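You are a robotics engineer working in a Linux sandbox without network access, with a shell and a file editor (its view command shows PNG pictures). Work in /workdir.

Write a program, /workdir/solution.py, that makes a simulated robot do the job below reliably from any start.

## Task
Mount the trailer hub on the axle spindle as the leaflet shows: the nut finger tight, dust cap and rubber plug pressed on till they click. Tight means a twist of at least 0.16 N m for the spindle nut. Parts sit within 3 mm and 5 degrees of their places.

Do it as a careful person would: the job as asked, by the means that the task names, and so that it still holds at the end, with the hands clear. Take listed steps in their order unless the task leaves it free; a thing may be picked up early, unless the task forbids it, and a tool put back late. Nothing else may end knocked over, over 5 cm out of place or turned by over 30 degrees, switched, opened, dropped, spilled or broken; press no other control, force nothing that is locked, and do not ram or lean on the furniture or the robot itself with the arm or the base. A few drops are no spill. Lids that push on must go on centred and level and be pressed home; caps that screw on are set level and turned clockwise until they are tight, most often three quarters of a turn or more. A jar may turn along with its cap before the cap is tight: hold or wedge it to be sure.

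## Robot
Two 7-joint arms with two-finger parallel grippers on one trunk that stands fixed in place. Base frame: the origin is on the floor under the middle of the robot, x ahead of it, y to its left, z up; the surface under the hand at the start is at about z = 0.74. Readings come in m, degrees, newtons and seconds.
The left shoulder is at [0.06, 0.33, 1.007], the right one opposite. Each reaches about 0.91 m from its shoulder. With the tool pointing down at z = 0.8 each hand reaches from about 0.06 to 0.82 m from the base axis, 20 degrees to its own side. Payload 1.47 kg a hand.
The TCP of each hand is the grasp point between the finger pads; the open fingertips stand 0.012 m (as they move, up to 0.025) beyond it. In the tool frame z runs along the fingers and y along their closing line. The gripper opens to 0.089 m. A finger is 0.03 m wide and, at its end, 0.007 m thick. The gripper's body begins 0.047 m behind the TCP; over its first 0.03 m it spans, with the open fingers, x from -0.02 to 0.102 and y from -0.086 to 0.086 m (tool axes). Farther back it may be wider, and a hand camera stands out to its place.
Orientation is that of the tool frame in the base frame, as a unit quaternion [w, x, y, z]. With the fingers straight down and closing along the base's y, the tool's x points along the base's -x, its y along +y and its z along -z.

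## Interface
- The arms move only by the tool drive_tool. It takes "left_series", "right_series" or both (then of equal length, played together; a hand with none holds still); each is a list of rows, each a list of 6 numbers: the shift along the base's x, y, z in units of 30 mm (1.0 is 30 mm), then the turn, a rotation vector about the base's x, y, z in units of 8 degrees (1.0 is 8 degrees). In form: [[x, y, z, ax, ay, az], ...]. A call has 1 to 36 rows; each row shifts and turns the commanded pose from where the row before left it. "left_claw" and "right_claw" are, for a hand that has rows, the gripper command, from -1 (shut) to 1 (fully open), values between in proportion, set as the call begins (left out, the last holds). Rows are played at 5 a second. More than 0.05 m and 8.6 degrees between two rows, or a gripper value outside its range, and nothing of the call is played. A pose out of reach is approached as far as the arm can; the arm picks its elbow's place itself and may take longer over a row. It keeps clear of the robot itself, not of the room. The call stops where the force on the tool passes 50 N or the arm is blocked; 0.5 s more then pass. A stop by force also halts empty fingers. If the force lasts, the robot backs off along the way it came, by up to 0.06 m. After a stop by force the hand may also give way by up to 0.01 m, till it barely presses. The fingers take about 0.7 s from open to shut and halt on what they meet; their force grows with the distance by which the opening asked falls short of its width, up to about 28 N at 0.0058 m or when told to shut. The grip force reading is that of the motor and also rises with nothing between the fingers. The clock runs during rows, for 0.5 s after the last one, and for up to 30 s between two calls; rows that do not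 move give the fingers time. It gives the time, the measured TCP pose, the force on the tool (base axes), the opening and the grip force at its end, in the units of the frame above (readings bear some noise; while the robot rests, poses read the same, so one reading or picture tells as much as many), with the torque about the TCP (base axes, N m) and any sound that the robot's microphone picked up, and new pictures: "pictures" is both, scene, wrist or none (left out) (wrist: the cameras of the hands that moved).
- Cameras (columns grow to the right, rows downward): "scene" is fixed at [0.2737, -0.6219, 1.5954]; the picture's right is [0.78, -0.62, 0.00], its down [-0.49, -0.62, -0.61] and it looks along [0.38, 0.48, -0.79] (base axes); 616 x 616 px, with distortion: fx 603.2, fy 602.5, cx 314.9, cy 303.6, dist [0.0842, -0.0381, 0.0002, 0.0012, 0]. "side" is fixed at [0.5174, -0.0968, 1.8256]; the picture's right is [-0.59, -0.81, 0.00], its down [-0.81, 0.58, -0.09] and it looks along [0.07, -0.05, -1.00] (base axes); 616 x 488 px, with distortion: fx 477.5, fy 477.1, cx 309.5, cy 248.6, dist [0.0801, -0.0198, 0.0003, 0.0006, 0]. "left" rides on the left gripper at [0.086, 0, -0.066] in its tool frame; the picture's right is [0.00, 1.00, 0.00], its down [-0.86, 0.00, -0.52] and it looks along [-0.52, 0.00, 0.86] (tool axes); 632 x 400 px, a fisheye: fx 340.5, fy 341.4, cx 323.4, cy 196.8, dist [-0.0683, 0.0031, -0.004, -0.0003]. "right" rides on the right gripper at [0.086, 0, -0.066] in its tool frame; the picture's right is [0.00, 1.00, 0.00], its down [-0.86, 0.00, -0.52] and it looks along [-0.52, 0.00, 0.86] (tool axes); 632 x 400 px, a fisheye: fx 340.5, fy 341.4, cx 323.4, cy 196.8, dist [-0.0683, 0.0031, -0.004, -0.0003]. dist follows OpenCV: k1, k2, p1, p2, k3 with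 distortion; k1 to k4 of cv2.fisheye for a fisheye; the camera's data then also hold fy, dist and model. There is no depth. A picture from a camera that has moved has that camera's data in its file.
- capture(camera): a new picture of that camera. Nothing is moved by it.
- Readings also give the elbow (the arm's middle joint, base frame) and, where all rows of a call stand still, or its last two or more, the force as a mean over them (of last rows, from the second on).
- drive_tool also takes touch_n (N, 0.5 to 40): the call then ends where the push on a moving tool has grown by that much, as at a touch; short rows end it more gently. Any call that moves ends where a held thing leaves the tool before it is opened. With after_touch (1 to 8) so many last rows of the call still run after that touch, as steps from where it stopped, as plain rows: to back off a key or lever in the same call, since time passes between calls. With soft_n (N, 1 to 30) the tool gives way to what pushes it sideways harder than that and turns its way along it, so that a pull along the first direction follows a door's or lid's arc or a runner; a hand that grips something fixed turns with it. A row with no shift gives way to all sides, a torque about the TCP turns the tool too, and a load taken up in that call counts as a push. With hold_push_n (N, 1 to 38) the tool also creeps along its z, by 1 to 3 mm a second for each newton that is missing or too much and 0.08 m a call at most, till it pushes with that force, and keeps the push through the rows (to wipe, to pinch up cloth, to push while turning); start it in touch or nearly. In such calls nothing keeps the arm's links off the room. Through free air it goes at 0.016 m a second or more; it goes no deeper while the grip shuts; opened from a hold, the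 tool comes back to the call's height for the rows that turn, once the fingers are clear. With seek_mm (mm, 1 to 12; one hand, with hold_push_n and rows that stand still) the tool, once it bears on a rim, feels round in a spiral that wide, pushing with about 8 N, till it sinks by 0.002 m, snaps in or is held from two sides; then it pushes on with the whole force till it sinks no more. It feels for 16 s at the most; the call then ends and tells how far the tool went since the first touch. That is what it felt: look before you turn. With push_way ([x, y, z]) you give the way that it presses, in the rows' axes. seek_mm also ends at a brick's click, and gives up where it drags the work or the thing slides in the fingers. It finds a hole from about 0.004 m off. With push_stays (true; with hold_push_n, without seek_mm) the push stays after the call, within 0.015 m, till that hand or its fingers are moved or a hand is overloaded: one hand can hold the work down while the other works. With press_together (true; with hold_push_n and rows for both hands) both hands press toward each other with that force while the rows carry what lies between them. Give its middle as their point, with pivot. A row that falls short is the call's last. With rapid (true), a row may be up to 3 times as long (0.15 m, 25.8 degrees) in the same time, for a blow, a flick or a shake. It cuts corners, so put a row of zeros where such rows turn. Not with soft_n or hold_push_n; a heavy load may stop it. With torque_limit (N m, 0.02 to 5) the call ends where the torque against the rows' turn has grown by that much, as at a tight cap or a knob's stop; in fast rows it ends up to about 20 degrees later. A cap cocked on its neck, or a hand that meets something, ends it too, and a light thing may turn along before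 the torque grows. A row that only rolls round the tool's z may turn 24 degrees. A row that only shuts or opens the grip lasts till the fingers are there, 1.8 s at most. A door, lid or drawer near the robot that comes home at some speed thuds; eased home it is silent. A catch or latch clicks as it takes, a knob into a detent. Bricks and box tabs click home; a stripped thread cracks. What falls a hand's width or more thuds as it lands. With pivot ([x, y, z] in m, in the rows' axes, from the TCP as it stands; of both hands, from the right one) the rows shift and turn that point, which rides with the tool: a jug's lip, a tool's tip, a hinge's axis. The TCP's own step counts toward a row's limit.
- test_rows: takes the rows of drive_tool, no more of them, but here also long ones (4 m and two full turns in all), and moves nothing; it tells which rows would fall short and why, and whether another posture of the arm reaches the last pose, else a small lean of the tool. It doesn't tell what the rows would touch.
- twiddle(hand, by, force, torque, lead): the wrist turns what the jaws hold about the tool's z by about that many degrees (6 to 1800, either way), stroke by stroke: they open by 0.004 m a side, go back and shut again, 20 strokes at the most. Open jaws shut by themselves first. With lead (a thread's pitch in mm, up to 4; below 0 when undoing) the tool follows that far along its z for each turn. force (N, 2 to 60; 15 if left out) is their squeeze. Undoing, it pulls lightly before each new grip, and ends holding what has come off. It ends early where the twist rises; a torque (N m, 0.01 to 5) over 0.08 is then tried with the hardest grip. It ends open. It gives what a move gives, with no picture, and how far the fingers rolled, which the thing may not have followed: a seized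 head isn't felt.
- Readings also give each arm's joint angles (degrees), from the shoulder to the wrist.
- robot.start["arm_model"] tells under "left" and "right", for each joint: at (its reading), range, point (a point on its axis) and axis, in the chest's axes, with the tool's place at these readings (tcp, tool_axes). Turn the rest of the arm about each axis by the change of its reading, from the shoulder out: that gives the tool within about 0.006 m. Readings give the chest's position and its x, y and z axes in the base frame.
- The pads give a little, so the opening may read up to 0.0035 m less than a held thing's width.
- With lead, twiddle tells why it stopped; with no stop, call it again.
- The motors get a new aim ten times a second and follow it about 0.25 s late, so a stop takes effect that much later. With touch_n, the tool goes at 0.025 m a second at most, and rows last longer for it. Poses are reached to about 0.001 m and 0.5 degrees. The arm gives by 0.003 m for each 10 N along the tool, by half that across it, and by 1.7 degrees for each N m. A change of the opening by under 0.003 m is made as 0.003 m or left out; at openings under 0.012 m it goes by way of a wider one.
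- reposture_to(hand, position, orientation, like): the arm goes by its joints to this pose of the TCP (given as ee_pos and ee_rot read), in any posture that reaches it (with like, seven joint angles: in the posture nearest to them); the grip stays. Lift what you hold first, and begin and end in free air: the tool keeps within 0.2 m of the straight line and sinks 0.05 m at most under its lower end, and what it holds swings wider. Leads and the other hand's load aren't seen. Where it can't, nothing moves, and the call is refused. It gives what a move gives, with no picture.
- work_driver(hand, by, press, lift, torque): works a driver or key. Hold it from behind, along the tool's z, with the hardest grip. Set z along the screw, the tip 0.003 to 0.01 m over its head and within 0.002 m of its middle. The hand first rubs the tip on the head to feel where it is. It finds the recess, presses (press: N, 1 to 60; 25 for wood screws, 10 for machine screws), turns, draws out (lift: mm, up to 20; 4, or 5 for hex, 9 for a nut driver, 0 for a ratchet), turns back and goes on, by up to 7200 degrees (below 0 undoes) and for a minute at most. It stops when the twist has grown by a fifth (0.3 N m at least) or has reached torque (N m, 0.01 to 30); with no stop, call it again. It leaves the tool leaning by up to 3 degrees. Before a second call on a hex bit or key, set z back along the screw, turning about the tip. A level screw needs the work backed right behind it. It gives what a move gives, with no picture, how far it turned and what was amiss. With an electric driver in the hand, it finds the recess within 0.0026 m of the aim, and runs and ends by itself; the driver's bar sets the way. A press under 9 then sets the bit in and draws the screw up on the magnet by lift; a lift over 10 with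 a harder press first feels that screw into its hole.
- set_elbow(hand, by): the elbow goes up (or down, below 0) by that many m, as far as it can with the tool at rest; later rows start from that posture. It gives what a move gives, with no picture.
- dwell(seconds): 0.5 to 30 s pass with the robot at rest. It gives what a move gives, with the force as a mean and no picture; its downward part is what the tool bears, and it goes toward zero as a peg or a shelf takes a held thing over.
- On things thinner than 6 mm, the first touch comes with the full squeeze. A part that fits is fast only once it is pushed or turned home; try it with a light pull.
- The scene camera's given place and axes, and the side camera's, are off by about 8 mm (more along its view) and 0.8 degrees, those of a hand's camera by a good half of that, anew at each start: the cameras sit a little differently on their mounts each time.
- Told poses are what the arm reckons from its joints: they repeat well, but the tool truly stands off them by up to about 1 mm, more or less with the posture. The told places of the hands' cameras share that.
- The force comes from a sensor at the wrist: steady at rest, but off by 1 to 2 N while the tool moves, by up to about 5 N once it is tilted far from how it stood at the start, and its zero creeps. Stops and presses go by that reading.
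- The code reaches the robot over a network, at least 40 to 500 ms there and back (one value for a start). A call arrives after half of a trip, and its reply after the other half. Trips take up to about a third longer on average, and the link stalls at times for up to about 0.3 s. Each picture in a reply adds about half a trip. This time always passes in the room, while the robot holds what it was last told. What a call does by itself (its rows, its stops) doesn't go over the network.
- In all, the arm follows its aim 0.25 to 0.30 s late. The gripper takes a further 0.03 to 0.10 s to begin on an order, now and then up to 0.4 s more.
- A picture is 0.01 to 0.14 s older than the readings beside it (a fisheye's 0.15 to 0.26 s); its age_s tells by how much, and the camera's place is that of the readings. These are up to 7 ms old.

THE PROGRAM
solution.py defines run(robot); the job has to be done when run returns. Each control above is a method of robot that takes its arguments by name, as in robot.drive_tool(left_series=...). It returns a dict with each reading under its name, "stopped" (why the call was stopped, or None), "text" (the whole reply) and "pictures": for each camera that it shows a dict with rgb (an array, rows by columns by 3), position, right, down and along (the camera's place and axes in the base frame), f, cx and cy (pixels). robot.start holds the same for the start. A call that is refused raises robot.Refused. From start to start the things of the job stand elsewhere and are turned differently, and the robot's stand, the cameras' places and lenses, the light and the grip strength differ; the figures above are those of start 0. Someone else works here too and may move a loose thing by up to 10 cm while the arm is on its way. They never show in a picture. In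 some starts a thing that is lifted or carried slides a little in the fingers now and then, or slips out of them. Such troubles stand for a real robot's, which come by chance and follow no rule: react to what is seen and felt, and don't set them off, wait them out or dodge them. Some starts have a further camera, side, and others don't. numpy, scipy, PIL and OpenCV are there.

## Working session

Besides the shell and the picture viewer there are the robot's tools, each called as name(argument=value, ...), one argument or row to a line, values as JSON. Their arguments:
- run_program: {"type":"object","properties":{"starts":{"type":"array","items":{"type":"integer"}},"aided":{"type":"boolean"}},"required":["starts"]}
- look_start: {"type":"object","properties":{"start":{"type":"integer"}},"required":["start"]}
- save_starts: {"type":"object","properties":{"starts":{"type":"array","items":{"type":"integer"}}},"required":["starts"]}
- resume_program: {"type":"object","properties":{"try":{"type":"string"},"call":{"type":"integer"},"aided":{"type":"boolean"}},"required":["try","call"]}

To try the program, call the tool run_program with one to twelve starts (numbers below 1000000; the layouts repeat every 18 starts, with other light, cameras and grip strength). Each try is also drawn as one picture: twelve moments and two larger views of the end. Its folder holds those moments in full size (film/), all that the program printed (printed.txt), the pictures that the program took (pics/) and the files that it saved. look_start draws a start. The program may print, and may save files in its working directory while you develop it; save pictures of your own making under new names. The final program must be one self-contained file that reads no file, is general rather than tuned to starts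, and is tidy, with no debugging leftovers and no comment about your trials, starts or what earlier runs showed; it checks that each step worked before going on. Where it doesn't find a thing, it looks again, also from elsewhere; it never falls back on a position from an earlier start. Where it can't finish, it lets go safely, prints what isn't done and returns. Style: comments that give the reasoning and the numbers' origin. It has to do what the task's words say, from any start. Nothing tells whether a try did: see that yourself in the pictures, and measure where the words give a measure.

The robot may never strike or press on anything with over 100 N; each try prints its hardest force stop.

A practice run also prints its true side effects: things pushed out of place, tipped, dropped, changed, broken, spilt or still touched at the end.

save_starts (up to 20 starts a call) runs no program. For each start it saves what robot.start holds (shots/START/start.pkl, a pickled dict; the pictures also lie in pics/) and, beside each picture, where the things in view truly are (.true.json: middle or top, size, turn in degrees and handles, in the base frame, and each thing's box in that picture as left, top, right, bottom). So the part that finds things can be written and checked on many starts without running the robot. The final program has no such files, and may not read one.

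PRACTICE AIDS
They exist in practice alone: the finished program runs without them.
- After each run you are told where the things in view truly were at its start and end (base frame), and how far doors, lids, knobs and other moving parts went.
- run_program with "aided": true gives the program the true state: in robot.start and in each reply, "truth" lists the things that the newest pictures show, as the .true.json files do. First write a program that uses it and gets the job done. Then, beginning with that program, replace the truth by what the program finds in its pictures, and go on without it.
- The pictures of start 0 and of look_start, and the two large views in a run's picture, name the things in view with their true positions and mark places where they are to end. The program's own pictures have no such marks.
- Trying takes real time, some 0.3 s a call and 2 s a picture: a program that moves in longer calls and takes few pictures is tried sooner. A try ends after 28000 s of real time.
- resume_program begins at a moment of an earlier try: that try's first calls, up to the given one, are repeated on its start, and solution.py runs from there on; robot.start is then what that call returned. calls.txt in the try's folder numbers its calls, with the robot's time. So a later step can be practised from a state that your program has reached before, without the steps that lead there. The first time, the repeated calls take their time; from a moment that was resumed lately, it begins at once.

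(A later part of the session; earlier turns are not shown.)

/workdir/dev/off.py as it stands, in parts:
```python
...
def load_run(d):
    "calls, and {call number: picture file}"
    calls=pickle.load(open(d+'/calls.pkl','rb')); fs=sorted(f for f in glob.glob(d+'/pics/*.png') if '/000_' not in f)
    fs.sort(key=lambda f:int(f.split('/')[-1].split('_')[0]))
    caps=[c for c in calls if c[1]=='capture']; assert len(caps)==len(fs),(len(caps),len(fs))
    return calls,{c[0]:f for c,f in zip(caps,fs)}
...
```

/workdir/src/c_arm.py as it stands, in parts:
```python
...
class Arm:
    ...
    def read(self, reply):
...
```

```bash
cd /workdir; cat src/f_job.py
```

```text
# ---------------------------------------------------------------- the job

# Views that cover one arm's half of the table: x, y (to its own side), z, turn, pitch. At pitch -25
# the camera looks about straight down; the others give the calibration its different angles.
SURVEY = ((420, 200, 1000, 45, 0), (500, 250, 980, 100, 0), (360, 480, 980, 150, -25), (620, 480, 980, 165, -25),
          (620, 120, 980, 190, -25), (380, 140, 980, 190, -25), (550, 280, 960, 185, 12), (500, 350, 980, 270, 0))
PARK = (340, 440, 1040, 180, 0)

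# Heights of the underside below which a part has got past what it could rest on too early: the
# spindle's tip or shoulder, the seal (for the hub), the nut (retainer) or the hub's rim (cap).
CAUGHT = {SEAL: 100, LARGE: 100, HUB: 50.5, SMALL: 122, WASHER: 133, NUT: 141, RETAINER: 137.5, CAP: 121, PLUG: 162}


class Job:
    def __init__(self, robot):
        self.arms = [Arm(robot, "right"), Arm(robot, "left")]
        self.bench = self.planner = self.hold = None
        self.fallen = set()     # parts that may lie any way up
        self.play = {}          # how far each mounted part sits off the spindle's axis

    # ---- getting to know the bench

    def other(self, arm):
        return self.arms[1 - self.arms.index(arm)]

    def station(self, arm, x, y, z, turn, pitch):
        place = np.array([x, arm.side * y, z], float)
        return np.r_[place, arm.yaw_for(place, turn), pitch]

    def lift_clear(self, arm):
        if self.bench:
            arm.rise(self.bench.high() + 25)

    def park(self, arm):
        goal = self.station(arm, *PARK)
        if np.abs(goal - arm.pose).max() > 5:
            self.lift_clear(arm)
            arm.move(goal)

    def use(self, arm):
        """Get the other arm out of the way, and this one over all that stands on the table."""
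        self.park(self.other(arm))
        self.lift_clear(arm)

    def sweep(self, arm):
        self.use(arm)
        views = []
        for station in SURVEY:
            arm.move(self.station(arm, *station), Arm.FULL_OPENING)
            views.append(arm.look())
        return views

    def look_round(self, arm, place, z, turns):
        """Views of a place from the sides that the last joint gives, the nearest side first."""
        views = []
        for turn in turns[::1 if arm.turn_for(arm.pose, arm.pose[3]) < 180 else -1]:
            arm.move(arm.within_reach(np.r_[place[:2], z, arm.yaw_for(place, turn), 0]), Arm.FULL_OPENING)
            views.append(arm.look())
        return views

    def survey(self):
        views, heights = [], []
        for arm in self.arms:
            own = self.sweep(arm)
            arm.mount, height = calibrate(own, 740.0)
            views += own
            heights.append(height)
        self.bench = Bench(views, np.mean(heights))
        self.planner = Planner(self.bench, self.arms)
        for arm in self.arms[::-1]:
            if arm.spare_reach(np.r_[self.bench.spindle + (0, 0, SPINDLE_TOP + 30), 0, 0]) > -35:
                self.sight_spindle(arm)

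    def sight_spindle(self, arm):
        """Measure the spindle's tip with this arm, whose reckoning is off by up to 1 mm in its own way.

        The views go round the tip by the last joint alone, so the camera's error cancels in their
        mean. What each is off from the mean is that error, just where a held part will be.
        """
        self.use(arm)
        arm.spindle = self.bench.spindle.copy()
        if self.planner.above(arm) is not None:
            arm.spindle[2] = self.touch(arm, arm.spindle + (0, 0, SPINDLE_TOP)) - SPINDLE_TOP
            self.lift_clear(arm)
        views = self.look_round(arm, arm.spindle, arm.spindle[2] + SPINDLE_TOP + 30, (45, 135, 225, 315))
        fits = [trace([view], arm.spindle, [(SPINDLE_TIP_RADIUS, SPINDLE_TOP)]) for view in views]
        if min(fit.share for fit in fits) < 0.3:
            raise Trouble("the spindle's tip is not seen well")
        arm.spindle = np.mean([fit.place for fit in fits], 0)
        errors = [view.told_axes @ (arm.spindle - fit.place) for view, fit in zip(views, fits)]
        note("spindle", arm.name, self.bench.spindle, arm.spindle, np.mean(errors, 0), np.std(errors, 0), min(fit.share for fit in fits))
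        arm.mount = arm.mount + np.r_[np.mean(errors, 0), 0, 0, 0]

    def touch(self, arm, top):
        """Come down on a top with shut fingers; returns its height."""
        tips = (0, 0, fingertip(0))
        arm.move(self.planner.above(arm), opening=0)
        arm.settle(top + (0, 0, 6), tips)
        if not arm.lower(11, touch=4, stride=1):
            raise Trouble("nothing is felt on the spindle")
        return arm.point(tips)[2]

    def search(self, part):
        """Look for a part all over the table, first with the hand nearer to where it was."""
        bench, views = self.bench, []
        bench.loose.pop(part, None)
        for arm in sorted(self.arms, key=lambda arm: abs(arm.pose[1])):
            views += self.sweep(arm)
            if part in bench.update(views, *AREA, self.fallen):
                return True
        return False

    # ---- handling

    def approach(self, part):
        """Go over a part and look at it and round it, till all lies as was thought."""
        bench = self.bench
        for _ in range(4):
            hold, pose = self.planner.choose(part)
            note("choose", part.name, hold.arm.name, pose)
            arm, before = hold.arm, dict(bench.loose)
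            self.use(arm)
            arm.move(hold.over(pose, bench.high()), hold.shape.width + ROOM)
            view = arm.look()
            if part not in bench.update([view], before[part].place, 150, self.fallen):
                del bench.loose[part]
                raise Trouble(f"the {part.name} is no longer where it was")
            if all(bench.lies_at(other, lying.place) and bench.loose[other].shape is lying.shape
                   for other, lying in before.items()):
                return hold, pose[3], view
        raise Trouble(f"the {part.name} does not lie still")

    def pick(self, part):
        hold, yaw, view = self.approach(part)
        arm, shape, place = hold.arm, hold.shape, self.bench.loose[part].place
        hover = np.array([0, 0, shape.height - shape.bite + 18])
        arm.move(hold.pose_for(place + hover, yaw))
        views = [view, arm.look()]
        fit = trace(views, place, shape.circles[:1 if part is NUT else 2], sink=1)
        note("traced", place, fit.place, fit.share)
        if fit.share < 0.3:
            raise Trouble(f"the {part.name} is no longer where it was")
        place = at_height(fit.place, place[2])
        if part in (NUT, HUB):
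            step = 60 if part is NUT else 90
            yaw += (yaw_of(part, views, place) + hold.yaw - yaw + step / 2) % step - step / 2
            arm.move(hold.pose_for(place + hover, yaw))
        arm.settle(place + hover - (0, 0, 12), hold.offset)
        try:
            if arm.lower(hold.place()[2] - place[2]):
                if hold.place()[2] > place[2] + 2.5:
                    raise Trouble(f"the fingers met something on their way down to the {part.name}")
                arm.play([[0, 0, 0.7, 0, 0, 0]])  # off the table again
            arm.grip(shape.squeeze)
            hold.offset = arm.offset_of(place) * (1, 0, 1)  # the fingers centre it
            hold.measure()
        except Trouble:
            arm.grip(shape.width + ROOM)
            raise
        self.hold = hold
        del self.bench.loose[part]

    def carry(self, goal):
        for pose in self.planner.way_over_table(self.hold, goal):
            self.hold.arm.move(pose, stride=25)

    def let_go(self):
        hold, self.hold = self.hold, None
        hold.arm.grip(hold.shape.width + 12)

    def set_down(self):
        hold, bench = self.hold, self.bench
        pose = self.planner.way_to_free_spot(hold)
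        note("spot", pose)
        self.carry(pose)
        hold.arm.move(hold.over(pose, bench.table + 25), stride=25)
        hold.arm.lower(25 + 10)  # on to the touch: the hub's weight stretches the arm by 5 mm
        bench.loose[hold.part] = Lying(at_height(hold.place(), bench.table), hold.arm.pose[3] - hold.yaw, hold.shape)
        self.let_go()

    def turn_over(self):
        """Pass a part that is upside down to the other hand, which takes it from the other end.

        The hands point at each other across the robot's front, rolled so that their fingers mesh.
        """
        hold, part = self.hold, self.hold.part
        giver, taker = hold.arm, self.other(hold.arm)
        taken = self.planner.grasp(taker, part, part, 0, np.inf)
        taken.offset += (0, 0, 2)  # a shallower bite keeps the fingertips apart
        meeting = np.array([450, 0, self.bench.high() + 100])
        self.park(giver)
        taker.grip(part.width + 24)
        for arm, offset, roll in ((giver, hold.offset, 45), (taker, taken.offset + (0, 0, 50 - part.height), -45)):
            axes = Rotation.from_euler("zxy", [arm.side * 90, arm.side * 90, roll], degrees=True)
            arm.swing(meeting - axes.apply(offset), axes)
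        for share in (0.8, 1):
            gap = hold.place() - taker.point(taken.offset - (0, 0, part.height))
            taker.play([np.r_[gap * (1, share, 1) / 5, 0, 0, 0]] * 5)
        taker.grip(part.squeeze)
        note("handover", taker.opening, taker.grip_force, taker.force, giver.force)
        self.let_go()
        self.hold = taken
        giver.play([[0, giver.side * 20, 0, 0, 0, 0]] * 4)
        for arm in (giver, taker):
            pose = self.station(arm, *PARK)
            arm.swing(pose[:3], tool_axes(*pose[3:]))

    def fetch(self, part):
        """Get a part into a hand that can put it on; returns the pose for that."""
        for _ in range(4):
            self.pick(part)
            pose = self.planner.way_onto_spindle(self.hold)[1]
            if pose is not None:
                return pose
            if self.hold.shape is not part and abs(self.hold.pitch) < 5:
                self.turn_over()
            self.set_down()
        raise Trouble(f"no hand can bring the {part.name} to the spindle")

    # ---- mounting

    def put_on(self, pose):
        hold, bench = self.hold, self.bench
        arm, part = hold.arm, hold.part
        self.carry(pose)
        hold.measure()
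        # The cap goes on the hub and the plug in the cap, wherever their play has left these.
        foot = arm.spindle + self.play.get({CAP: HUB, PLUG: CAP}.get(part), 0)
        if abs(hold.pitch - arm.pose[4]) > 2:
            arm.move(hold.over(hold.pose_for(foot, pose[3]), bench.high()))
        arm.settle(at_height(foot, bench.high() - 11), hold.offset)
        note("settled", hold.place() - foot)
        for attempt in range(3):
            if attempt == 2:
                arm.play(np.zeros((10, 6)), hold_push_n=6, seek_mm=4, push_way=[0, 0, -1])
                arm.play([[0, 0, 4, 0, 0, 0]])  # takes the push off: the arm gives 0.7 mm a newton
            # The palm, 47 mm behind the TCP, would meet the spindle's tip before the seal and the
            # large bearing are home, so these slide down the last 3 cm by themselves.
            arm.lower(min(hold.place()[2] - foot[2] - part.seat + 8, arm.pose[2] + 44 - foot[2] - SPINDLE_TOP))
            note("lowered", hold.place() - foot, arm.force)
            if hold.place()[2] - foot[2] > CAUGHT[part]:
                hold.measure()  # it may have slid down in the fingers
            if hold.place()[2] - foot[2] < CAUGHT[part]:
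                return self.let_go()
        raise Trouble(f"the {part.name} does not go on")

    def inspect(self, part, arm):
        """Where the part is on the spindle, seen from two sides; None if it is not there."""
        self.use(arm)
        views = self.look_round(arm, arm.spindle, self.bench.high() + 25, (90, 270))
        circles = part.circles[:1 if part is NUT else 2]
        fits = [trace(views, arm.spindle + (0, 0, part.seat + dz), circles, sink=2, lean=3, reach=4) for dz in (0, 4, 8, 12)]
        fit = max(fits, key=lambda fit: fit.share)
        note("inspect", part.name, fit.place - arm.spindle - (0, 0, part.seat), np.degrees(np.arccos(fit.axis[2])), np.array([f.share for f in fits]))
        return fit if fit.share > 0.25 else None

    def tighten(self, arm):
        """Run the nut down and twist it to 0.25 N m, half as much again as the task's 0.16."""
        tips = (0, 0, fingertip(NUT.width))
        for _ in range(6):
            # Two turns of 1.5 mm a call; the fingertips follow the nut but stay off the washer.
            stop = arm.call("twiddle", hand=arm.name, by=720, force=20, torque=0.25, lead=1.5)
            note("twiddle", arm.point(tips) - arm.spindle, stop)
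            if "rose to the torque" in (stop or ""):
                return
            arm.lower(min(arm.point(tips)[2] - arm.spindle[2] - NUT.seat - 6, 3))
        raise Trouble("the nut does not get tight")

    def press(self, part, arm, place):
        """Press the cap or the plug on, in steps of about 3.4 N, till it has clicked and 25 N have borne on it."""
        self.touch(arm, place + (0, 0, part.height))
        before, clicked = arm.force.copy(), False
        for _ in range(13):
            # The tool gives sideways by 0.15 mm a newton, which is taken back lest it drag the part.
            arm.play([[*(0.15 * (arm.force - before)[:2]), -1.5, 0, 0, 0]] * 2)
            clicked |= "snap" in arm.text
            note("press", arm.pose[:3] - arm.spindle, arm.force - before) if "snap" in arm.text else 0
            if clicked and (arm.force - before)[2] > 25:
                return
        if not clicked:
            raise Trouble(f"the {part.name} does not click")

    def finish(self, part, arm):
        """Make a part fast and check that it sits in its place."""
        if part is NUT:
            self.tighten(arm)
        arm = arm if self.planner.above(arm) is not None else self.other(arm)
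        fit = self.inspect(part, arm)
        if fit is None:
            raise Trouble(f"the {part.name} is not seen on the spindle")
        off = fit.place - arm.spindle - (0, 0, part.seat)
        if part in (CAP, PLUG):
            self.press(part, arm, fit.place)
        self.play[part] = off * (1, 1, 0)
        self.bench.mounted.append(part)

    def mount(self, part):
        for _ in range(6):
            try:
                if self.hold:
                    self.set_down()
                if part is HUB:
                    self.make_room()
                if part not in self.bench.loose and not self.search(part):
                    break
                pose = self.fetch(part)
                arm = self.hold.arm
                self.put_on(pose)
                return self.finish(part, arm)
            except Trouble as trouble:
                note("TROUBLE", trouble)
                if isinstance(trouble, Lost) and self.hold:
                    self.fallen.add(self.hold.part)
                    self.let_go()
        raise Trouble(f"the {part.name} could not be mounted")

    def make_room(self):
        """Move the parts that the mounted hub would shut in."""
        for part in PARTS[PARTS.index(HUB) + 1:]:
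            if part in self.bench.loose and min([way[0] for way in self.planner.ways_to_pick(part, PARTS[:3])] + [99]) > 12:
                self.pick(part)
                self.set_down()


def run(robot):
    job = Job(robot)
    try:
        job.survey()
        for part in PARTS:
            job.mount(part)
        print("Done.")
    except Trouble as trouble:
        print("Not done:", trouble)
    if job.hold:
        job.set_down()
    for arm in job.arms:
        job.park(arm)
```

```bash
cd /workdir; cat dev/off.py; cat dev/track.py dev/inhand.py; ls runs/019_start127; cat runs/019_start127/log.txt | cut -c1-220
```

```text
import sys,glob,time,pickle; sys.path[:0]=['/workdir/dev']
import cam
src=''.join(open(f).read() for f in sorted(glob.glob('/workdir/src/[a-y]_*.py')))
exec(compile(src,'sol','exec'))
np.set_printoptions(precision=2,suppress=True,linewidth=200)
TN=dict(zip(PARTS,['grease seal','large bearing','trailer hub','small bearing','thrust washer','spindle nut','nut retainer','dust cap','grease plug']))
def mkview(f,mount=np.zeros(6),opening=88.9):
    c=cam.load(f); v=View(c,mount)
    A=np.array([[0,1,0],[-0.857,0,-0.515],[-0.515,0,0.857]]); R=v.told_axes.T@A; tcp=v.told_place-R@np.array([86,0,-66.])
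    b=hand_blocks(opening)
    for k in range(6): v.hide(tcp+b[k]@R.T)
    return v
def survey(s,run='011'):
    try: return [mkview(f,m) for f,m in pickle.load(open(f'/tmp/sv_{run}_{s}.pkl','rb'))]
    except FileNotFoundError: pass
    out=[];rec=[]
    for h in('right','left'):
        fs=sorted(glob.glob(f'/workdir/runs/{run}_start{s}/pics/*_{h}.png'))[1:9]
        vs=[mkview(f) for f in fs]; m,z=calibrate(vs,740.); print(s,h,m,round(z,2)); out+=vs; rec+=[(f,m) for f in fs]
    pickle.dump(rec,open(f'/tmp/sv_{run}_{s}.pkl','wb')); return out
def load_run(d):
    "calls, and {call number: picture file}"
    calls=pickle.load(open(d+'/calls.pkl','rb')); fs=sorted(f for f in glob.glob(d+'/pics/*.png') if '/000_' not in f)
    fs.sort(key=lambda f:int(f.split('/')[-1].split('_')[0]))
    caps=[c for c in calls if c[1]=='capture']; assert len(caps)==len(fs),(len(caps),len(fs))
    return calls,{c[0]:f for c,f in zip(caps,fs)}
def cal_run(d):
    calls,P=load_run(d); k=sorted(P); out={}; V=[]
    for h,ks in(('right',k[:8]),('left',k[8:16])):
        vs=[mkview(P[i]) for i in ks]; out[h],z=calibrate(vs,740.); V+=vs; print(h,out[h],z)
    return calls,P,out,V
def endviews(s,run='018'):
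    d=f'/workdir/runs/{run}_start{s}'; M,T=pickle.load(open(d+'/end.pkl','rb'))
    fs=sorted([f for f in glob.glob(d+'/pics/*.png') if 'scene' not in f and 'side' not in f],key=lambda f:int(f.split('/')[-1].split('_')[0]))[-16:]
    return [mkview(f,M[0 if 'right' in f else 1]) for f in fs]
def toimg(p): return np.clip(np.exp(p.tone)*(170,140,100),0,255).astype(np.uint8)
def crop(v,c,half=42,n=200):
    u=v.project(np.array(c,float)); k=half*v.focal[0]/np.linalg.norm(c-v.place)
    return cv2.resize(cv2.getRectSubPix(v.rgb,(int(2*k),int(2*k)),tuple(map(float,u))),(n,n),interpolation=cv2.INTER_CUBIC)
def nearviews(V,c,k):
    c=np.array(c,float); ok=[v for v in V if v.sample(v.valid,c.reshape(1,1,3))[0,0]>0.5]
    return sorted(ok,key=lambda v:np.linalg.norm(v.place-c))[:k]
import pickle,sys,numpy as np
from scipy.spatial.transform import Rotation
np.set_printoptions(precision=1,suppress=True,linewidth=200)
d,name,h,a,b=sys.argv[1:6]
for n,nm,who,kw,r in pickle.load(open(f'/workdir/runs/{d}/calls.pkl','rb')):
    if int(a)<=n<=int(b) and nm!='capture':
        t=[t for t in r.get('truth',[]) if name in t['name']]
        tcp=1000*np.array(r[h+'_ee_pos']); R=Rotation.from_quat(np.roll(r[h+'_ee_rot'],-1))
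        s=''
        if t: c=1000*np.array(t[0]['centre']); s=f"true {c} tilt {t[0]['tilt']} inhand {R.inv().apply(c-tcp)}"
        print(n,who[1],tcp,r[h+'_contact_force'],'w%.1f'%(1000*r[h+'_grip_width']),s,(r['stopped'] or '')[:30])
exec(open('/workdir/dev/off.py').read())
d=sys.argv[1]; calls=pickle.load(open(d+'/calls.pkl','rb')); last=None
for n,name,who,kw,r in calls:
    if name!='capture': last=r; continue
    if 'check_hold' not in who and 'put_on' not in who[:2]: continue
    h=kw['camera']; tcp=1000*np.array(last[h+'_ee_pos']); R=Rotation.from_quat(np.roll(last[h+'_ee_rot'],-1))
    t=min(r['truth'],key=lambda t:np.linalg.norm(1000*np.array(t['centre'])-tcp))
    print(n,who[1:3],t['name'],R.inv().apply(1000*np.array(t['centre'])-tcp).round(1),'tilt',t['tilt'],'w',last[h+'_grip_width'])
calls.pkl
calls.txt
film
film.png
log.txt
pics
printed.txt
solution.py
34 seen hub True [627.5  269.5  740.32] 0.58
34 seen large bearing True [437.5  216.5  740.32] 0.79
34 seen dust cap True [ 435.5  -244.5   740.32] 0.73
34 seen washer True [ 600.5  -127.5   761.32] 0.70
34 seen nut True [573.5  150.5  740.32] 0.70
34 seen small bearing True [ 699.5  -174.5   740.32] 0.69
34 seen nut retainer True [ 549.5  -386.5   740.32] 0.69
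34 seen grease seal True [ 673.5  -283.5   740.32] 0.65
34 seen rubber plug True [435.5   56.5  740.32] 0.60
49 spindle left [609.75  20.25 740.32] [610.14  20.52 739.64] [-0.24 -0.65 -0.39] [0.17 0.11 0.07] 0.67
66 spindle right [609.75  20.25 740.32] [608.73  20.89 739.74] [-0.22 -0.66 -0.4 ] [0.14 0.1  0.06] 0.82
66 choose grease seal right [ 673.5  -283.5   764.64 -180.      0.  ]
71 traced [ 675.   -283.    740.32] [ 675.21 -282.76  740.79] 0.93
78 orange 0.24
83 orange 0.22
87 settled [  0.19   0.35 154.88]
88 lowered [ 0.09 -0.65 79.48] [-0.6  0.1  0. ]
94 inspect grease seal [-0.05  0.03 -0.2 ] 0.54 [0.63 0.5  0.51 0.46]
94 choose large bearing left [437.5  216.5  764.64 160.     0.  ]
99 traced [438.   217.   740.32] [437.48 216.15 740.61] 0.84
106 held large bearing 52.00 27.50 [-0.07 -0.17  0.  ] 0.88
111 free -0.04 0.16 0.85
111 held large bearing 52.00 27.60 [0.57 0.21 0.  ] 0.84
115 settled [ -0.16  -0.12 153.78]
116 lowered [ 0.18  0.17 81.88] [ 0.  -0.1 -1.2]
122 inspect large bearing [ 0.62 -0.31  0.47] 1.15 [0.65 0.65 0.54 0.49]
122 choose hub left [627.5  269.5  813.64 191.75   0.  ]
126 traced [630.   270.   740.32] [629.45 269.71 741.22] 0.86
134 held hub 55.90 28.10 [-0.68 -0.22  0.  ] 0.62
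139 free -0.05 0.54 0.64
139 held hub 55.90 27.20 [ 0.03 -0.05  0.  ] 0.68
143 settled [ -0.23   0.25 154.07]
144 lowered [-0.13  0.2  46.67] [ -0.7   0.  -13.3]
150 inspect hub [-0.13  0.14 -0.07] 0.15 [0.85 0.84 0.46 0.34]
150 choose small bearing right [ 700.   -174.    771.58 -170.      0.  ]
155 traced [ 699.5  -174.5   740.32] [ 699.77 -174.55  740.28] 0.97
162 held small bearing 44.90 27.20 [ 0.51 -0.8  -0.  ] 0.85
167 free 0.76 0.21 0.75
167 held small bearing 44.90 27.80 [0.51 0.06 0.  ] 0.72
171 settled [ -0.41   0.23 153.38]
172 lowered [  0.67   0.29 114.68] [-0.2 -0.7  0.5]
178 inspect small bearing [-0.43 -0.    0.3 ] 0.80 [0.72 0.55 0.51 0.51]
178 choose washer right [ 600.5  -126.5   783.93 -154.      0.  ]
182 traced [ 601.   -126.    761.32] [ 601.58 -126.2   762.73] 0.99
189 held washer 38.00 21.90 [-0.69 -0.78  0.  ] 0.80
194 free 1.06 0.48 0.68
194 held washer 38.00 21.80 [-0.15  0.16 -0.  ] 0.70
198 settled [  0.16   0.16 153.77]
199 lowered [  0.     0.39 125.27] [-0.9 -0.8  0.7]
205 inspect washer [ 0.09 -0.4   1.34] 1.31 [0.5  0.49 0.35 0.42]
205 choose nut left [575.   151.   769.31 288.55   0.  ]
210 traced [573.5  151.5  740.32] [573.17 152.08 742.88] 0.99
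218 held nut 26.90 27.60 [-1.89  0.53  0.01] 0.87
223 free 0.55 0.14 0.92
223 held nut 26.90 27.80 [-0.11 -0.33  0.  ] 0.92
227 settled [  0.04  -0.47 154.57]
228 lowered [  0.09  -0.65 136.07] [ 0.1 -0.2  0.6]
   230 [tighten<finish] fingers rolled: 720.0 / strokes: 6
230 twiddle [ -0.66   0.54 137.64] None
   232 [tighten<finish] fingers rolled: 720.0 / strokes: 6
232 twiddle [ -0.2   -0.58 131.95] None
   234 [tighten<finish] fingers rolled: 720.0 / strokes: 6
234 twiddle [ -0.02  -0.45 129.25] None
   236 [tighten<finish] fingers rolled: 127.0 / strokes: 3 / stopped: the twist at the wrist rose to the torque asked for
236 twiddle [  0.1   -0.24 128.55] the twist at the wrist rose to the torque asked for
241 inspect nut [-0.13 -0.26  7.67] 0.54 [0.54 0.68 0.9  0.63]
241 choose nut retainer right [ 551.   -386.    766.93 -190.      0.  ]
246 traced [ 550.5  -386.5   740.32] [ 550.29 -386.46  739.81] 0.94
253 held nut retainer 36.80 18.70 [ 0.66 -0.56 -0.  ] 0.77
258 free 0.06 -0.10 0.72
258 held nut retainer 36.80 19.20 [ 0.84 -0.21  0.  ] 0.72
262 settled [  0.02   0.27 154.58]
263 lowered [  0.62   0.47 132.58] [-0.7 -0.2  0.8]
269 inspect nut retainer [-0.64  0.05 -1.23] 0.06 [0.67 0.64 0.39 0.33]
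269 choose dust cap right [ 435.5  -244.5   780.46 -170.      0.  ]
273 traced [ 437.   -244.    740.32] [ 436.57 -243.93  739.88] 0.86
280 held dust cap 56.40 16.90 [-0.09 -0.7   0.  ] 0.62
285 free -0.15 0.17 0.64
285 held dust cap 56.40 16.70 [ 0.91 -0.28  0.  ] 0.64
289 settled [ -0.12   0.17 152.88]
290 lowered [  0.5    0.29 118.08] [-0.8 -0.7  1.1]
296 inspect dust cap [-1.4   0.69  0.17] 1.50 [0.76 0.56 0.53 0.35]
   307 [play<press] heard: snap
307 press [ -1.83   0.51 181.56] [-1.9 -2.1 15.9]
310 choose rubber plug left [435.5   56.5  769.09 140.     0.  ]
318 traced [438.    55.   740.32] [437.32  55.1  740.05] 0.63
325 held rubber plug 30.80 7.70 [-0.49  0.19  0.  ] 0.42
330 free -1.67 -1.22 0.43
330 held rubber plug 31.30 9.50 [-0.07 -0.44  0.  ] 0.47
334 settled [ -0.97  -0.03 162.18]
335 lowered [ -0.18  -0.12 157.37] [-0.5  0.3  0.7]
341 inspect rubber plug [-3.38  1.44  0.2 ] 5.27 [0.85 0.62 0.43 0.44]
360 TROUBLE the rubber plug does not click
365 TROUBLE the left arm does not get to where it should
370 TROUBLE the left arm does not get to where it should
END grease seal [610  20 789] t0; large bearing [610  20 802] t0; trailer hub [609  20 824] t0; small bearing [610  20 855] t0; thrust washer [610  21 864] t0; nut retainer [609  20 877] t0; spindle nut [610  20 873] t0;
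```

View /workdir/start0/pics/000_scene.png

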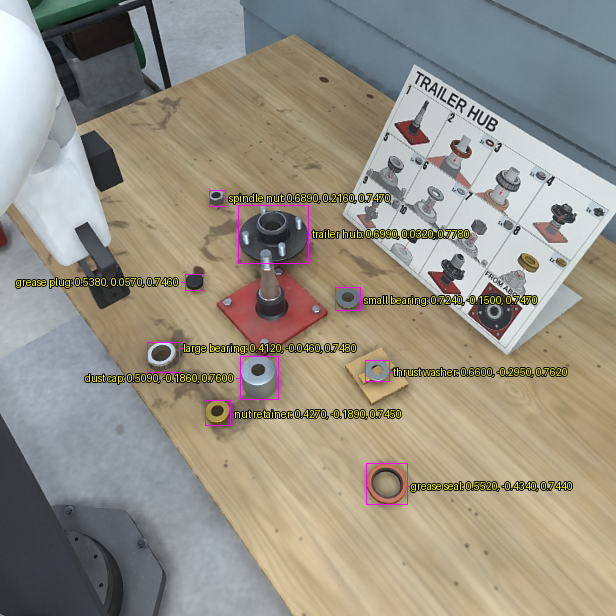

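```bash
cd /workdir; python3 dev/track.py 019_start127 plug left 310 365; python3 dev/track.py 019_start127 cap right 284 312 | tail -32
```

```text
310 play [ 339.1  440.5 1040.4] [-0.5, 0.4, 0.4] w88.3 true [436.  56. 746.] tilt 0 inhand [-50.1 392.2 296. ] 
311 play [ 339.6  440.6 1040.1] [-0.5, 0.4, 0.7] w88.3 true [436.  56. 746.] tilt 0 inhand [-50.6 392.1 295.7] 
312 play [ 339.8  440.3 1040. ] [-0.4, 0.1, 0.4] w88.3 true [436.  56. 746.] tilt 0 inhand [-50.6 391.7 295.6] 
313 play [ 339.8  440.3 1040. ] [-0.4, 0.3, 0.6] w88.3 true [436.  56. 746.] tilt 0 inhand [-50.6 391.7 295.6] 
314 play [ 339.8  440.3 1040. ] [-0.6, -0.2, 0.2] w88.3 true [436.  56. 746.] tilt 0 inhand [-50.6 391.7 295.6] 
315 play [434.8  56.4 941.8] [-0.4, 0.2, 0.2] w49.7 true [436.  56. 746.] tilt 0 inhand [  0.6   0.2 195.8] 
317 play [438.7  55.8 796.6] [-0.2, 0.0, 0.3] w49.7 true [436.  56. 746.] tilt 0 inhand [-2.2  1.3 50.6] 
319 play [437.   55.1 793.3] [-0.4, 0.1, 0.4] w49.7 true [436.  56. 746.] tilt 0 inhand [-1.4 -0.3 47.3] 
320 play [437.6  55.1 790.2] [-0.6, 0.3, 0.4] w49.7 true [436.  56. 746.] tilt 0 inhand [-1.8  0.1 44.2] 
321 play [437.2  54.8 787.2] [-0.6, 0.1, 0.3] w49.7 true [436.  56. 746.] tilt 0 inhand [-1.7 -0.4 41.2] 
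322 play [437.3  54.7 784.2] [-0.5, 0.3, 0.6] w49.7 true [436.  56. 746.] tilt 0 inhand [-1.8 -0.4 38.2] 
323 play [437.   54.6 768.8] [-0.4, 0.3, 0.5] w49.7 true [436.  56. 746.] tilt 0 inhand [-1.7 -0.6 22.8] 
324 play [437.5  54.6 769.8] [0.6, 0.5, 1.6] w30.8 true [435.  56. 747.] tilt 0 inhand [-2.8  0.4 22.8] 
326 play [437.2  54.8 805.4] [-0.4, 0.0, 0.3] w30.8 true [435.  57. 782.] tilt 0 inhand [-3.1 -0.2 23.4] 
327 play [486.8  44.9 805.5] [-0.3, 0.1, 0.3] w30.8 true [485.  47. 782.] tilt 0 inhand [-2.7 -0.5 23.5] 
328 play [485.6  45.  943.1] [-0.4, 0.3, 0.1] w30.8 true [483.  46. 920.] tilt 0 inhand [-2.7  0.6 23.1] 
329 play [611.4  19.9 942.1] [-0.4, 0.3, -0.1] w31.3 true [609.  21. 919.] tilt 0 inhand [-2.7  0.3 23.1] 
331 play [609.2  21.1 940.2] [-0.3, 0.1, 0.5] w31.3 true [607.  22. 917.] tilt 0 inhand [-2.4  0.4 23.2] 
332 play [609.7  19.7 937.2] [-0.3, 0.0, 0.5] w31.3 true [607.  21. 914.] tilt 0 inhand [-3.   0.3 23.2] 
333 play [610.1  20.8 933.7] [-0.3, 0.2, 0.5] w31.3 true [608.  22. 910.] tilt 0 inhand [-2.5  0.1 23.7] 
334 play [608.5  20.4 931.3] [-0.3, 0.5, -0.2] w31.3 true [606.  22. 908.] tilt 0 inhand [-3.  -0.1 23.3] 
335 play [609.2  20.4 926.5] [-0.5, 0.3, 0.7] w31.3 true [607.  21. 903.] tilt 2 inhand [-2.3  0.6 23.5] stopped in row 5 (left hand): 
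336 play [609.2  20.4 926.5] [-0.4, -0.2, 0.5] w42.8 true [607.  21. 903.] tilt 6 inhand [-2.3  0.6 23.5] 
337 play [608.7  20.3 939.3] [-0.4, 0.1, 0.4] w42.8 true [607.  21. 903.] tilt 6 inhand [-2.   0.3 36.3] 
338 play [610.3  20.5 937.4] [-0.3, -0.2, 0.1] w88.8 true [607.  21. 903.] tilt 6 inhand [ 1.3  3.1 34.4] 
340 play [610.5  20.6 937.5] [-0.2, 0.1, 0.4] w88.8 true [607.  21. 903.] tilt 6 inhand [-1.2 -3.2 34.5] 
342 play [610.9  20.5 938.2] [-0.4, 0.2, 0.4] w0.0 true [607.  21. 903.] tilt 6 inhand [-3.7  1.5 35.2] 
343 play [606.2  22.2 937.8] [-0.3, 0.3, 0.5] w0.0 true [607.  21. 903.] tilt 6 inhand [ 1.2  0.7 34.8] 
344 play [606.8  21.9 938.6] [-0.6, 0.5, 0.4] w0.0 true [607.  21. 903.] tilt 6 inhand [ 0.5  0.7 35.6] 
345 play [606.6  21.8 938.6] [-0.4, 0.4, 0.2] w0.0 true [607.  21. 903.] tilt 6 inhand [ 0.7  0.5 35.6] 
346 play [606.4  21.9 937.6] [-0.5, 0.3, 0.3] w0.0 true [607.  21. 903.] tilt 6 inhand [ 0.9  0.5 34.6] 
347 play [606.5  22.1 934.8] [-0.7, -0.2, 0.9] w0.0 true [607.  21. 903.] tilt 4 inhand [ 0.9  0.7 31.8] stopped in row 8 (left hand): 
348 play [606.3  22.2 934.5] [-2.5, 0.7, 4.1] w0.0 true [607.  21. 903.] tilt 2 inhand [ 1.1  0.7 31.5] 
349 play [606.   22.  934.3] [-3.8, 1.5, 8.5] w0.0 true [607.  21. 904.] tilt 0 inhand [ 1.2  0.4 30.3] 
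350 play [605.9  22.1 934.3] [-2.6, 1.2, 10.5] w0.0 true [607.  21. 904.] tilt 0 inhand [ 1.3  0.4 30.3] 
351 play [605.8  22.1 934.4] [-2.2, 0.5, 14.2] w0.0 true [607.  21. 904.] tilt 1 inhand [ 1.2  0.4 30.4] 
352 play [605.9  22.1 934.3] [-3.2, 1.3, 17.6] w0.0 true [607.  21. 904.] tilt 1 inhand [ 1.1  0.4 30.3] 
353 play [606.   22.  934.3] [-2.9, 1.0, 20.9] w0.0 true [607.  21. 904.] tilt 1 inhand [ 0.8  0.3 30.3] 
354 play [606.   22.1 934.4] [-2.9, 1.0, 24.3] w0.0 true [607.  21. 904.] tilt 1 inhand [ 0.8  0.4 30.4] 
355 play [606.   22.1 934.4] [-2.6, 0.8, 27.4] w0.0 true [607.  21. 904.] tilt 1 inhand [ 0.6  0.4 30.4] 
356 play [606.1  22.1 934.4] [-4.0, 1.6, 31.3] w0.0 true [607.  21. 904.] tilt 1 inhand [ 0.6  0.5 30.4] 
357 play [605.8  22.1 934.4] [-2.1, 1.5, 34.9] w0.0 true [607.  21. 904.] tilt 2 inhand [ 0.6  0.4 30.4] 
358 play [605.9  22.2 934.4] [-3.2, 1.1, 37.7] w0.0 true [607.  21. 904.] tilt 2 inhand [ 0.5  0.5 30.4] 
359 play [605.8  22.2 934.4] [-3.3, 0.9, 41.4] w0.0 true [607.  21. 904.] tilt 2 inhand [ 0.6  0.4 30.4] 
360 play [605.7  22.2 934.4] [-2.4, 1.7, 44.8] w0.0 true [607.  21. 904.] tilt 2 inhand [ 0.5  0.4 30.4] 
361 play [605.7  22.3 934.4] [-1.3, -0.1, 40.8] w0.0 true [607.  21. 904.] tilt 2 inhand [ 0.5  0.5 30.4] 
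362 play [605.6  22.3 934.5] [1.4, -0.5, 35.6] w0.0 true [607.  21. 904.] tilt 2 inhand [ 0.6  0.5 30.6] 
363 play [605.5  22.4 934.5] [3.4, -1.5, 30.1] w0.0 true [607.  21. 904.] tilt 2 inhand [ 0.8  0.5 30.6] 
364 play [605.3  22.5 934.5] [3.8, -1.8, 25.7] w0.0 true [606.  22. 904.] tilt 2 inhand [-0.3  0.1 30.5] 
365 play [604.9  22.5 934.6] [3.2, -1.3, 22.7] w0.0 true [606.  22. 904.] tilt 2 inhand [-0.  -0.  30.6] 
284 play [610.2  20.4 944.8] [-0.6, -0.4, -0.1] w56.4 true [610.  21. 925.] tilt 0 inhand [ 0.2 -0.5 19.8] 
286 play [608.5  20.4 942.2] [-0.8, -0.5, -0.3] w56.4 true [608.  20. 922.] tilt 0 inhand [-0.5  0.2 20.2] 
287 play [608.3  19.4 939.2] [-0.8, -0.3, -0.2] w56.4 true [608.  19. 919.] tilt 0 inhand [-0.4  0.3 20.2] 
288 play [608.8  20.  936.6] [-0.8, -0.5, -0.1] w56.4 true [609.  20. 917.] tilt 0 inhand [ 0.2  0.2 19.6] 
289 play [608.8  20.  932.5] [-0.6, -0.3, -0.3] w56.4 true [609.  20. 913.] tilt 0 inhand [ 0.3  0.2 19.5] 
290 play [609.4  20.2 897.7] [-0.8, -0.7, 1.1] w56.4 true [609.  20. 878.] tilt 0 inhand [-0.3  0.  19.7] stopped in row 15 (right hand)
291 play [608.7  19.4 897.7] [-0.5, -0.3, 0.5] w68.3 true [609.  20. 878.] tilt 0 inhand [ 0.7 -0.3 19.7] 
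292 play [608.4  19.8 928.9] [-1.1, -0.4, 0.3] w68.3 true [609.  20. 878.] tilt 0 inhand [ 0.7 -0.1 50.9] 
293 play [608.6  21.1 931.1] [-0.9, -0.3, 0.3] w88.3 true [609.  20. 878.] tilt 0 inhand [ 1.5  0.4 53.1] 
295 play [608.6  21.4 928. ] [-0.7, -0.6, 0.5] w88.3 true [609.  20. 878.] tilt 0 inhand [-1.5 -0.6 50. ] 
297 play [609.   21.  929.3] [-0.7, -0.5, 0.2] w0.0 true [609.  20. 878.] tilt 0 inhand [-0.6  1.  51.3] 
298 play [607.1  22.2 929.2] [-0.8, -0.3, 0.2] w0.0 true [609.  20. 878.] tilt 0 inhand [ 0.3  3.1 51.2] 
299 play [607.2  20.5 928.2] [-0.5, -0.5, 0.5] w0.0 true [609.  20. 878.] tilt 0 inhand [ 1.2  1.6 50.2] 
300 play [607.9  21.5 929.1] [-0.4, -0.7, 0.4] w0.0 true [609.  20. 878.] tilt 0 inhand [ 0.2  2.1 51.1] 
301 play [606.9  22.1 928.2] [-0.8, -0.2, 0.1] w0.0 true [609.  20. 878.] tilt 0 inhand [ 0.7  3.1 50.2] 
302 play [606.8  21.4 922.4] [-0.7, -0.3, 0.9] w0.0 true [609.  20. 878.] tilt 0 inhand [ 1.1  2.6 44.4] stopped in row 8 (right hand):
303 play [607.1  21.6 922.3] [-1.0, -0.6, 4.1] w0.0 true [610.  20. 878.] tilt 0 inhand [ 1.5  3.1 44.3] 
304 play [607.3  21.7 922.2] [-2.9, -2.2, 7.9] w0.0 true [610.  21. 878.] tilt 0 inhand [ 1.8  2.2 44.2] 
305 play [607.2  21.6 922.1] [-2.8, -1.7, 11.1] w0.0 true [610.  21. 878.] tilt 0 inhand [ 1.8  2.1 44.1] 
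306 play [607.   21.4 922. ] [-3.2, -1.3, 14.4] w0.0 true [610.  20. 878.] tilt 0 inhand [ 1.3  3.  44. ] 
307 play [606.9  21.4 921.3] [-2.6, -2.4, 16.8] w0.0 true [609.  20. 877.] tilt 0 inhand [ 0.6  2.5 44.3] 
308 play [606.8  21.3 921.3] [-2.0, -1.2, 20.0] w0.0 true [609.  20. 877.] tilt 0 inhand [ 0.7  2.4 44.3] 
309 play [606.8  21.3 921.3] [-3.5, -2.2, 23.9] w0.0 true [609.  20. 877.] tilt 0 inhand [ 0.5  2.5 44.3] 
310 play [606.7  21.2 921.3] [-3.4, -1.8, 27.6] w0.0 true [609.  20. 877.] tilt 0 inhand [ 0.5  2.4 44.3] 
311 play [605.3  20.6 921.4] [2.6, 1.8, 6.3] w0.0 true [609.  20. 877.] tilt 0 inhand [ 2.3  2.4 44.4] 
312 play [604.6  19.2 931.8] [-0.6, -0.2, 0.6] w0.0 true [609.  20. 877.] tilt 0 inhand [ 4.   1.8 54.8] 
```

```bash
cd /workdir; cat > /tmp/a.py <<'E'
note=lambda *a:0
exec(open('/workdir/dev/off.py').read())
calls,P=load_run('runs/019_start127')
ks=[k for k in sorted(P) if 312<=k<=345]
print(ks)
ims=[cv2.imread(P[k])[60:400,140:500] for k in ks]
while len(ims)%4: ims.append(ims[0]*0)
cv2.imwrite('v/a.png',np.vstack([np.hstack(ims[i:i+4]) for i in range(0,len(ims),4)]))
E
python3 /tmp/a.py
```

```text
[316, 318, 325, 330, 339, 341]
```

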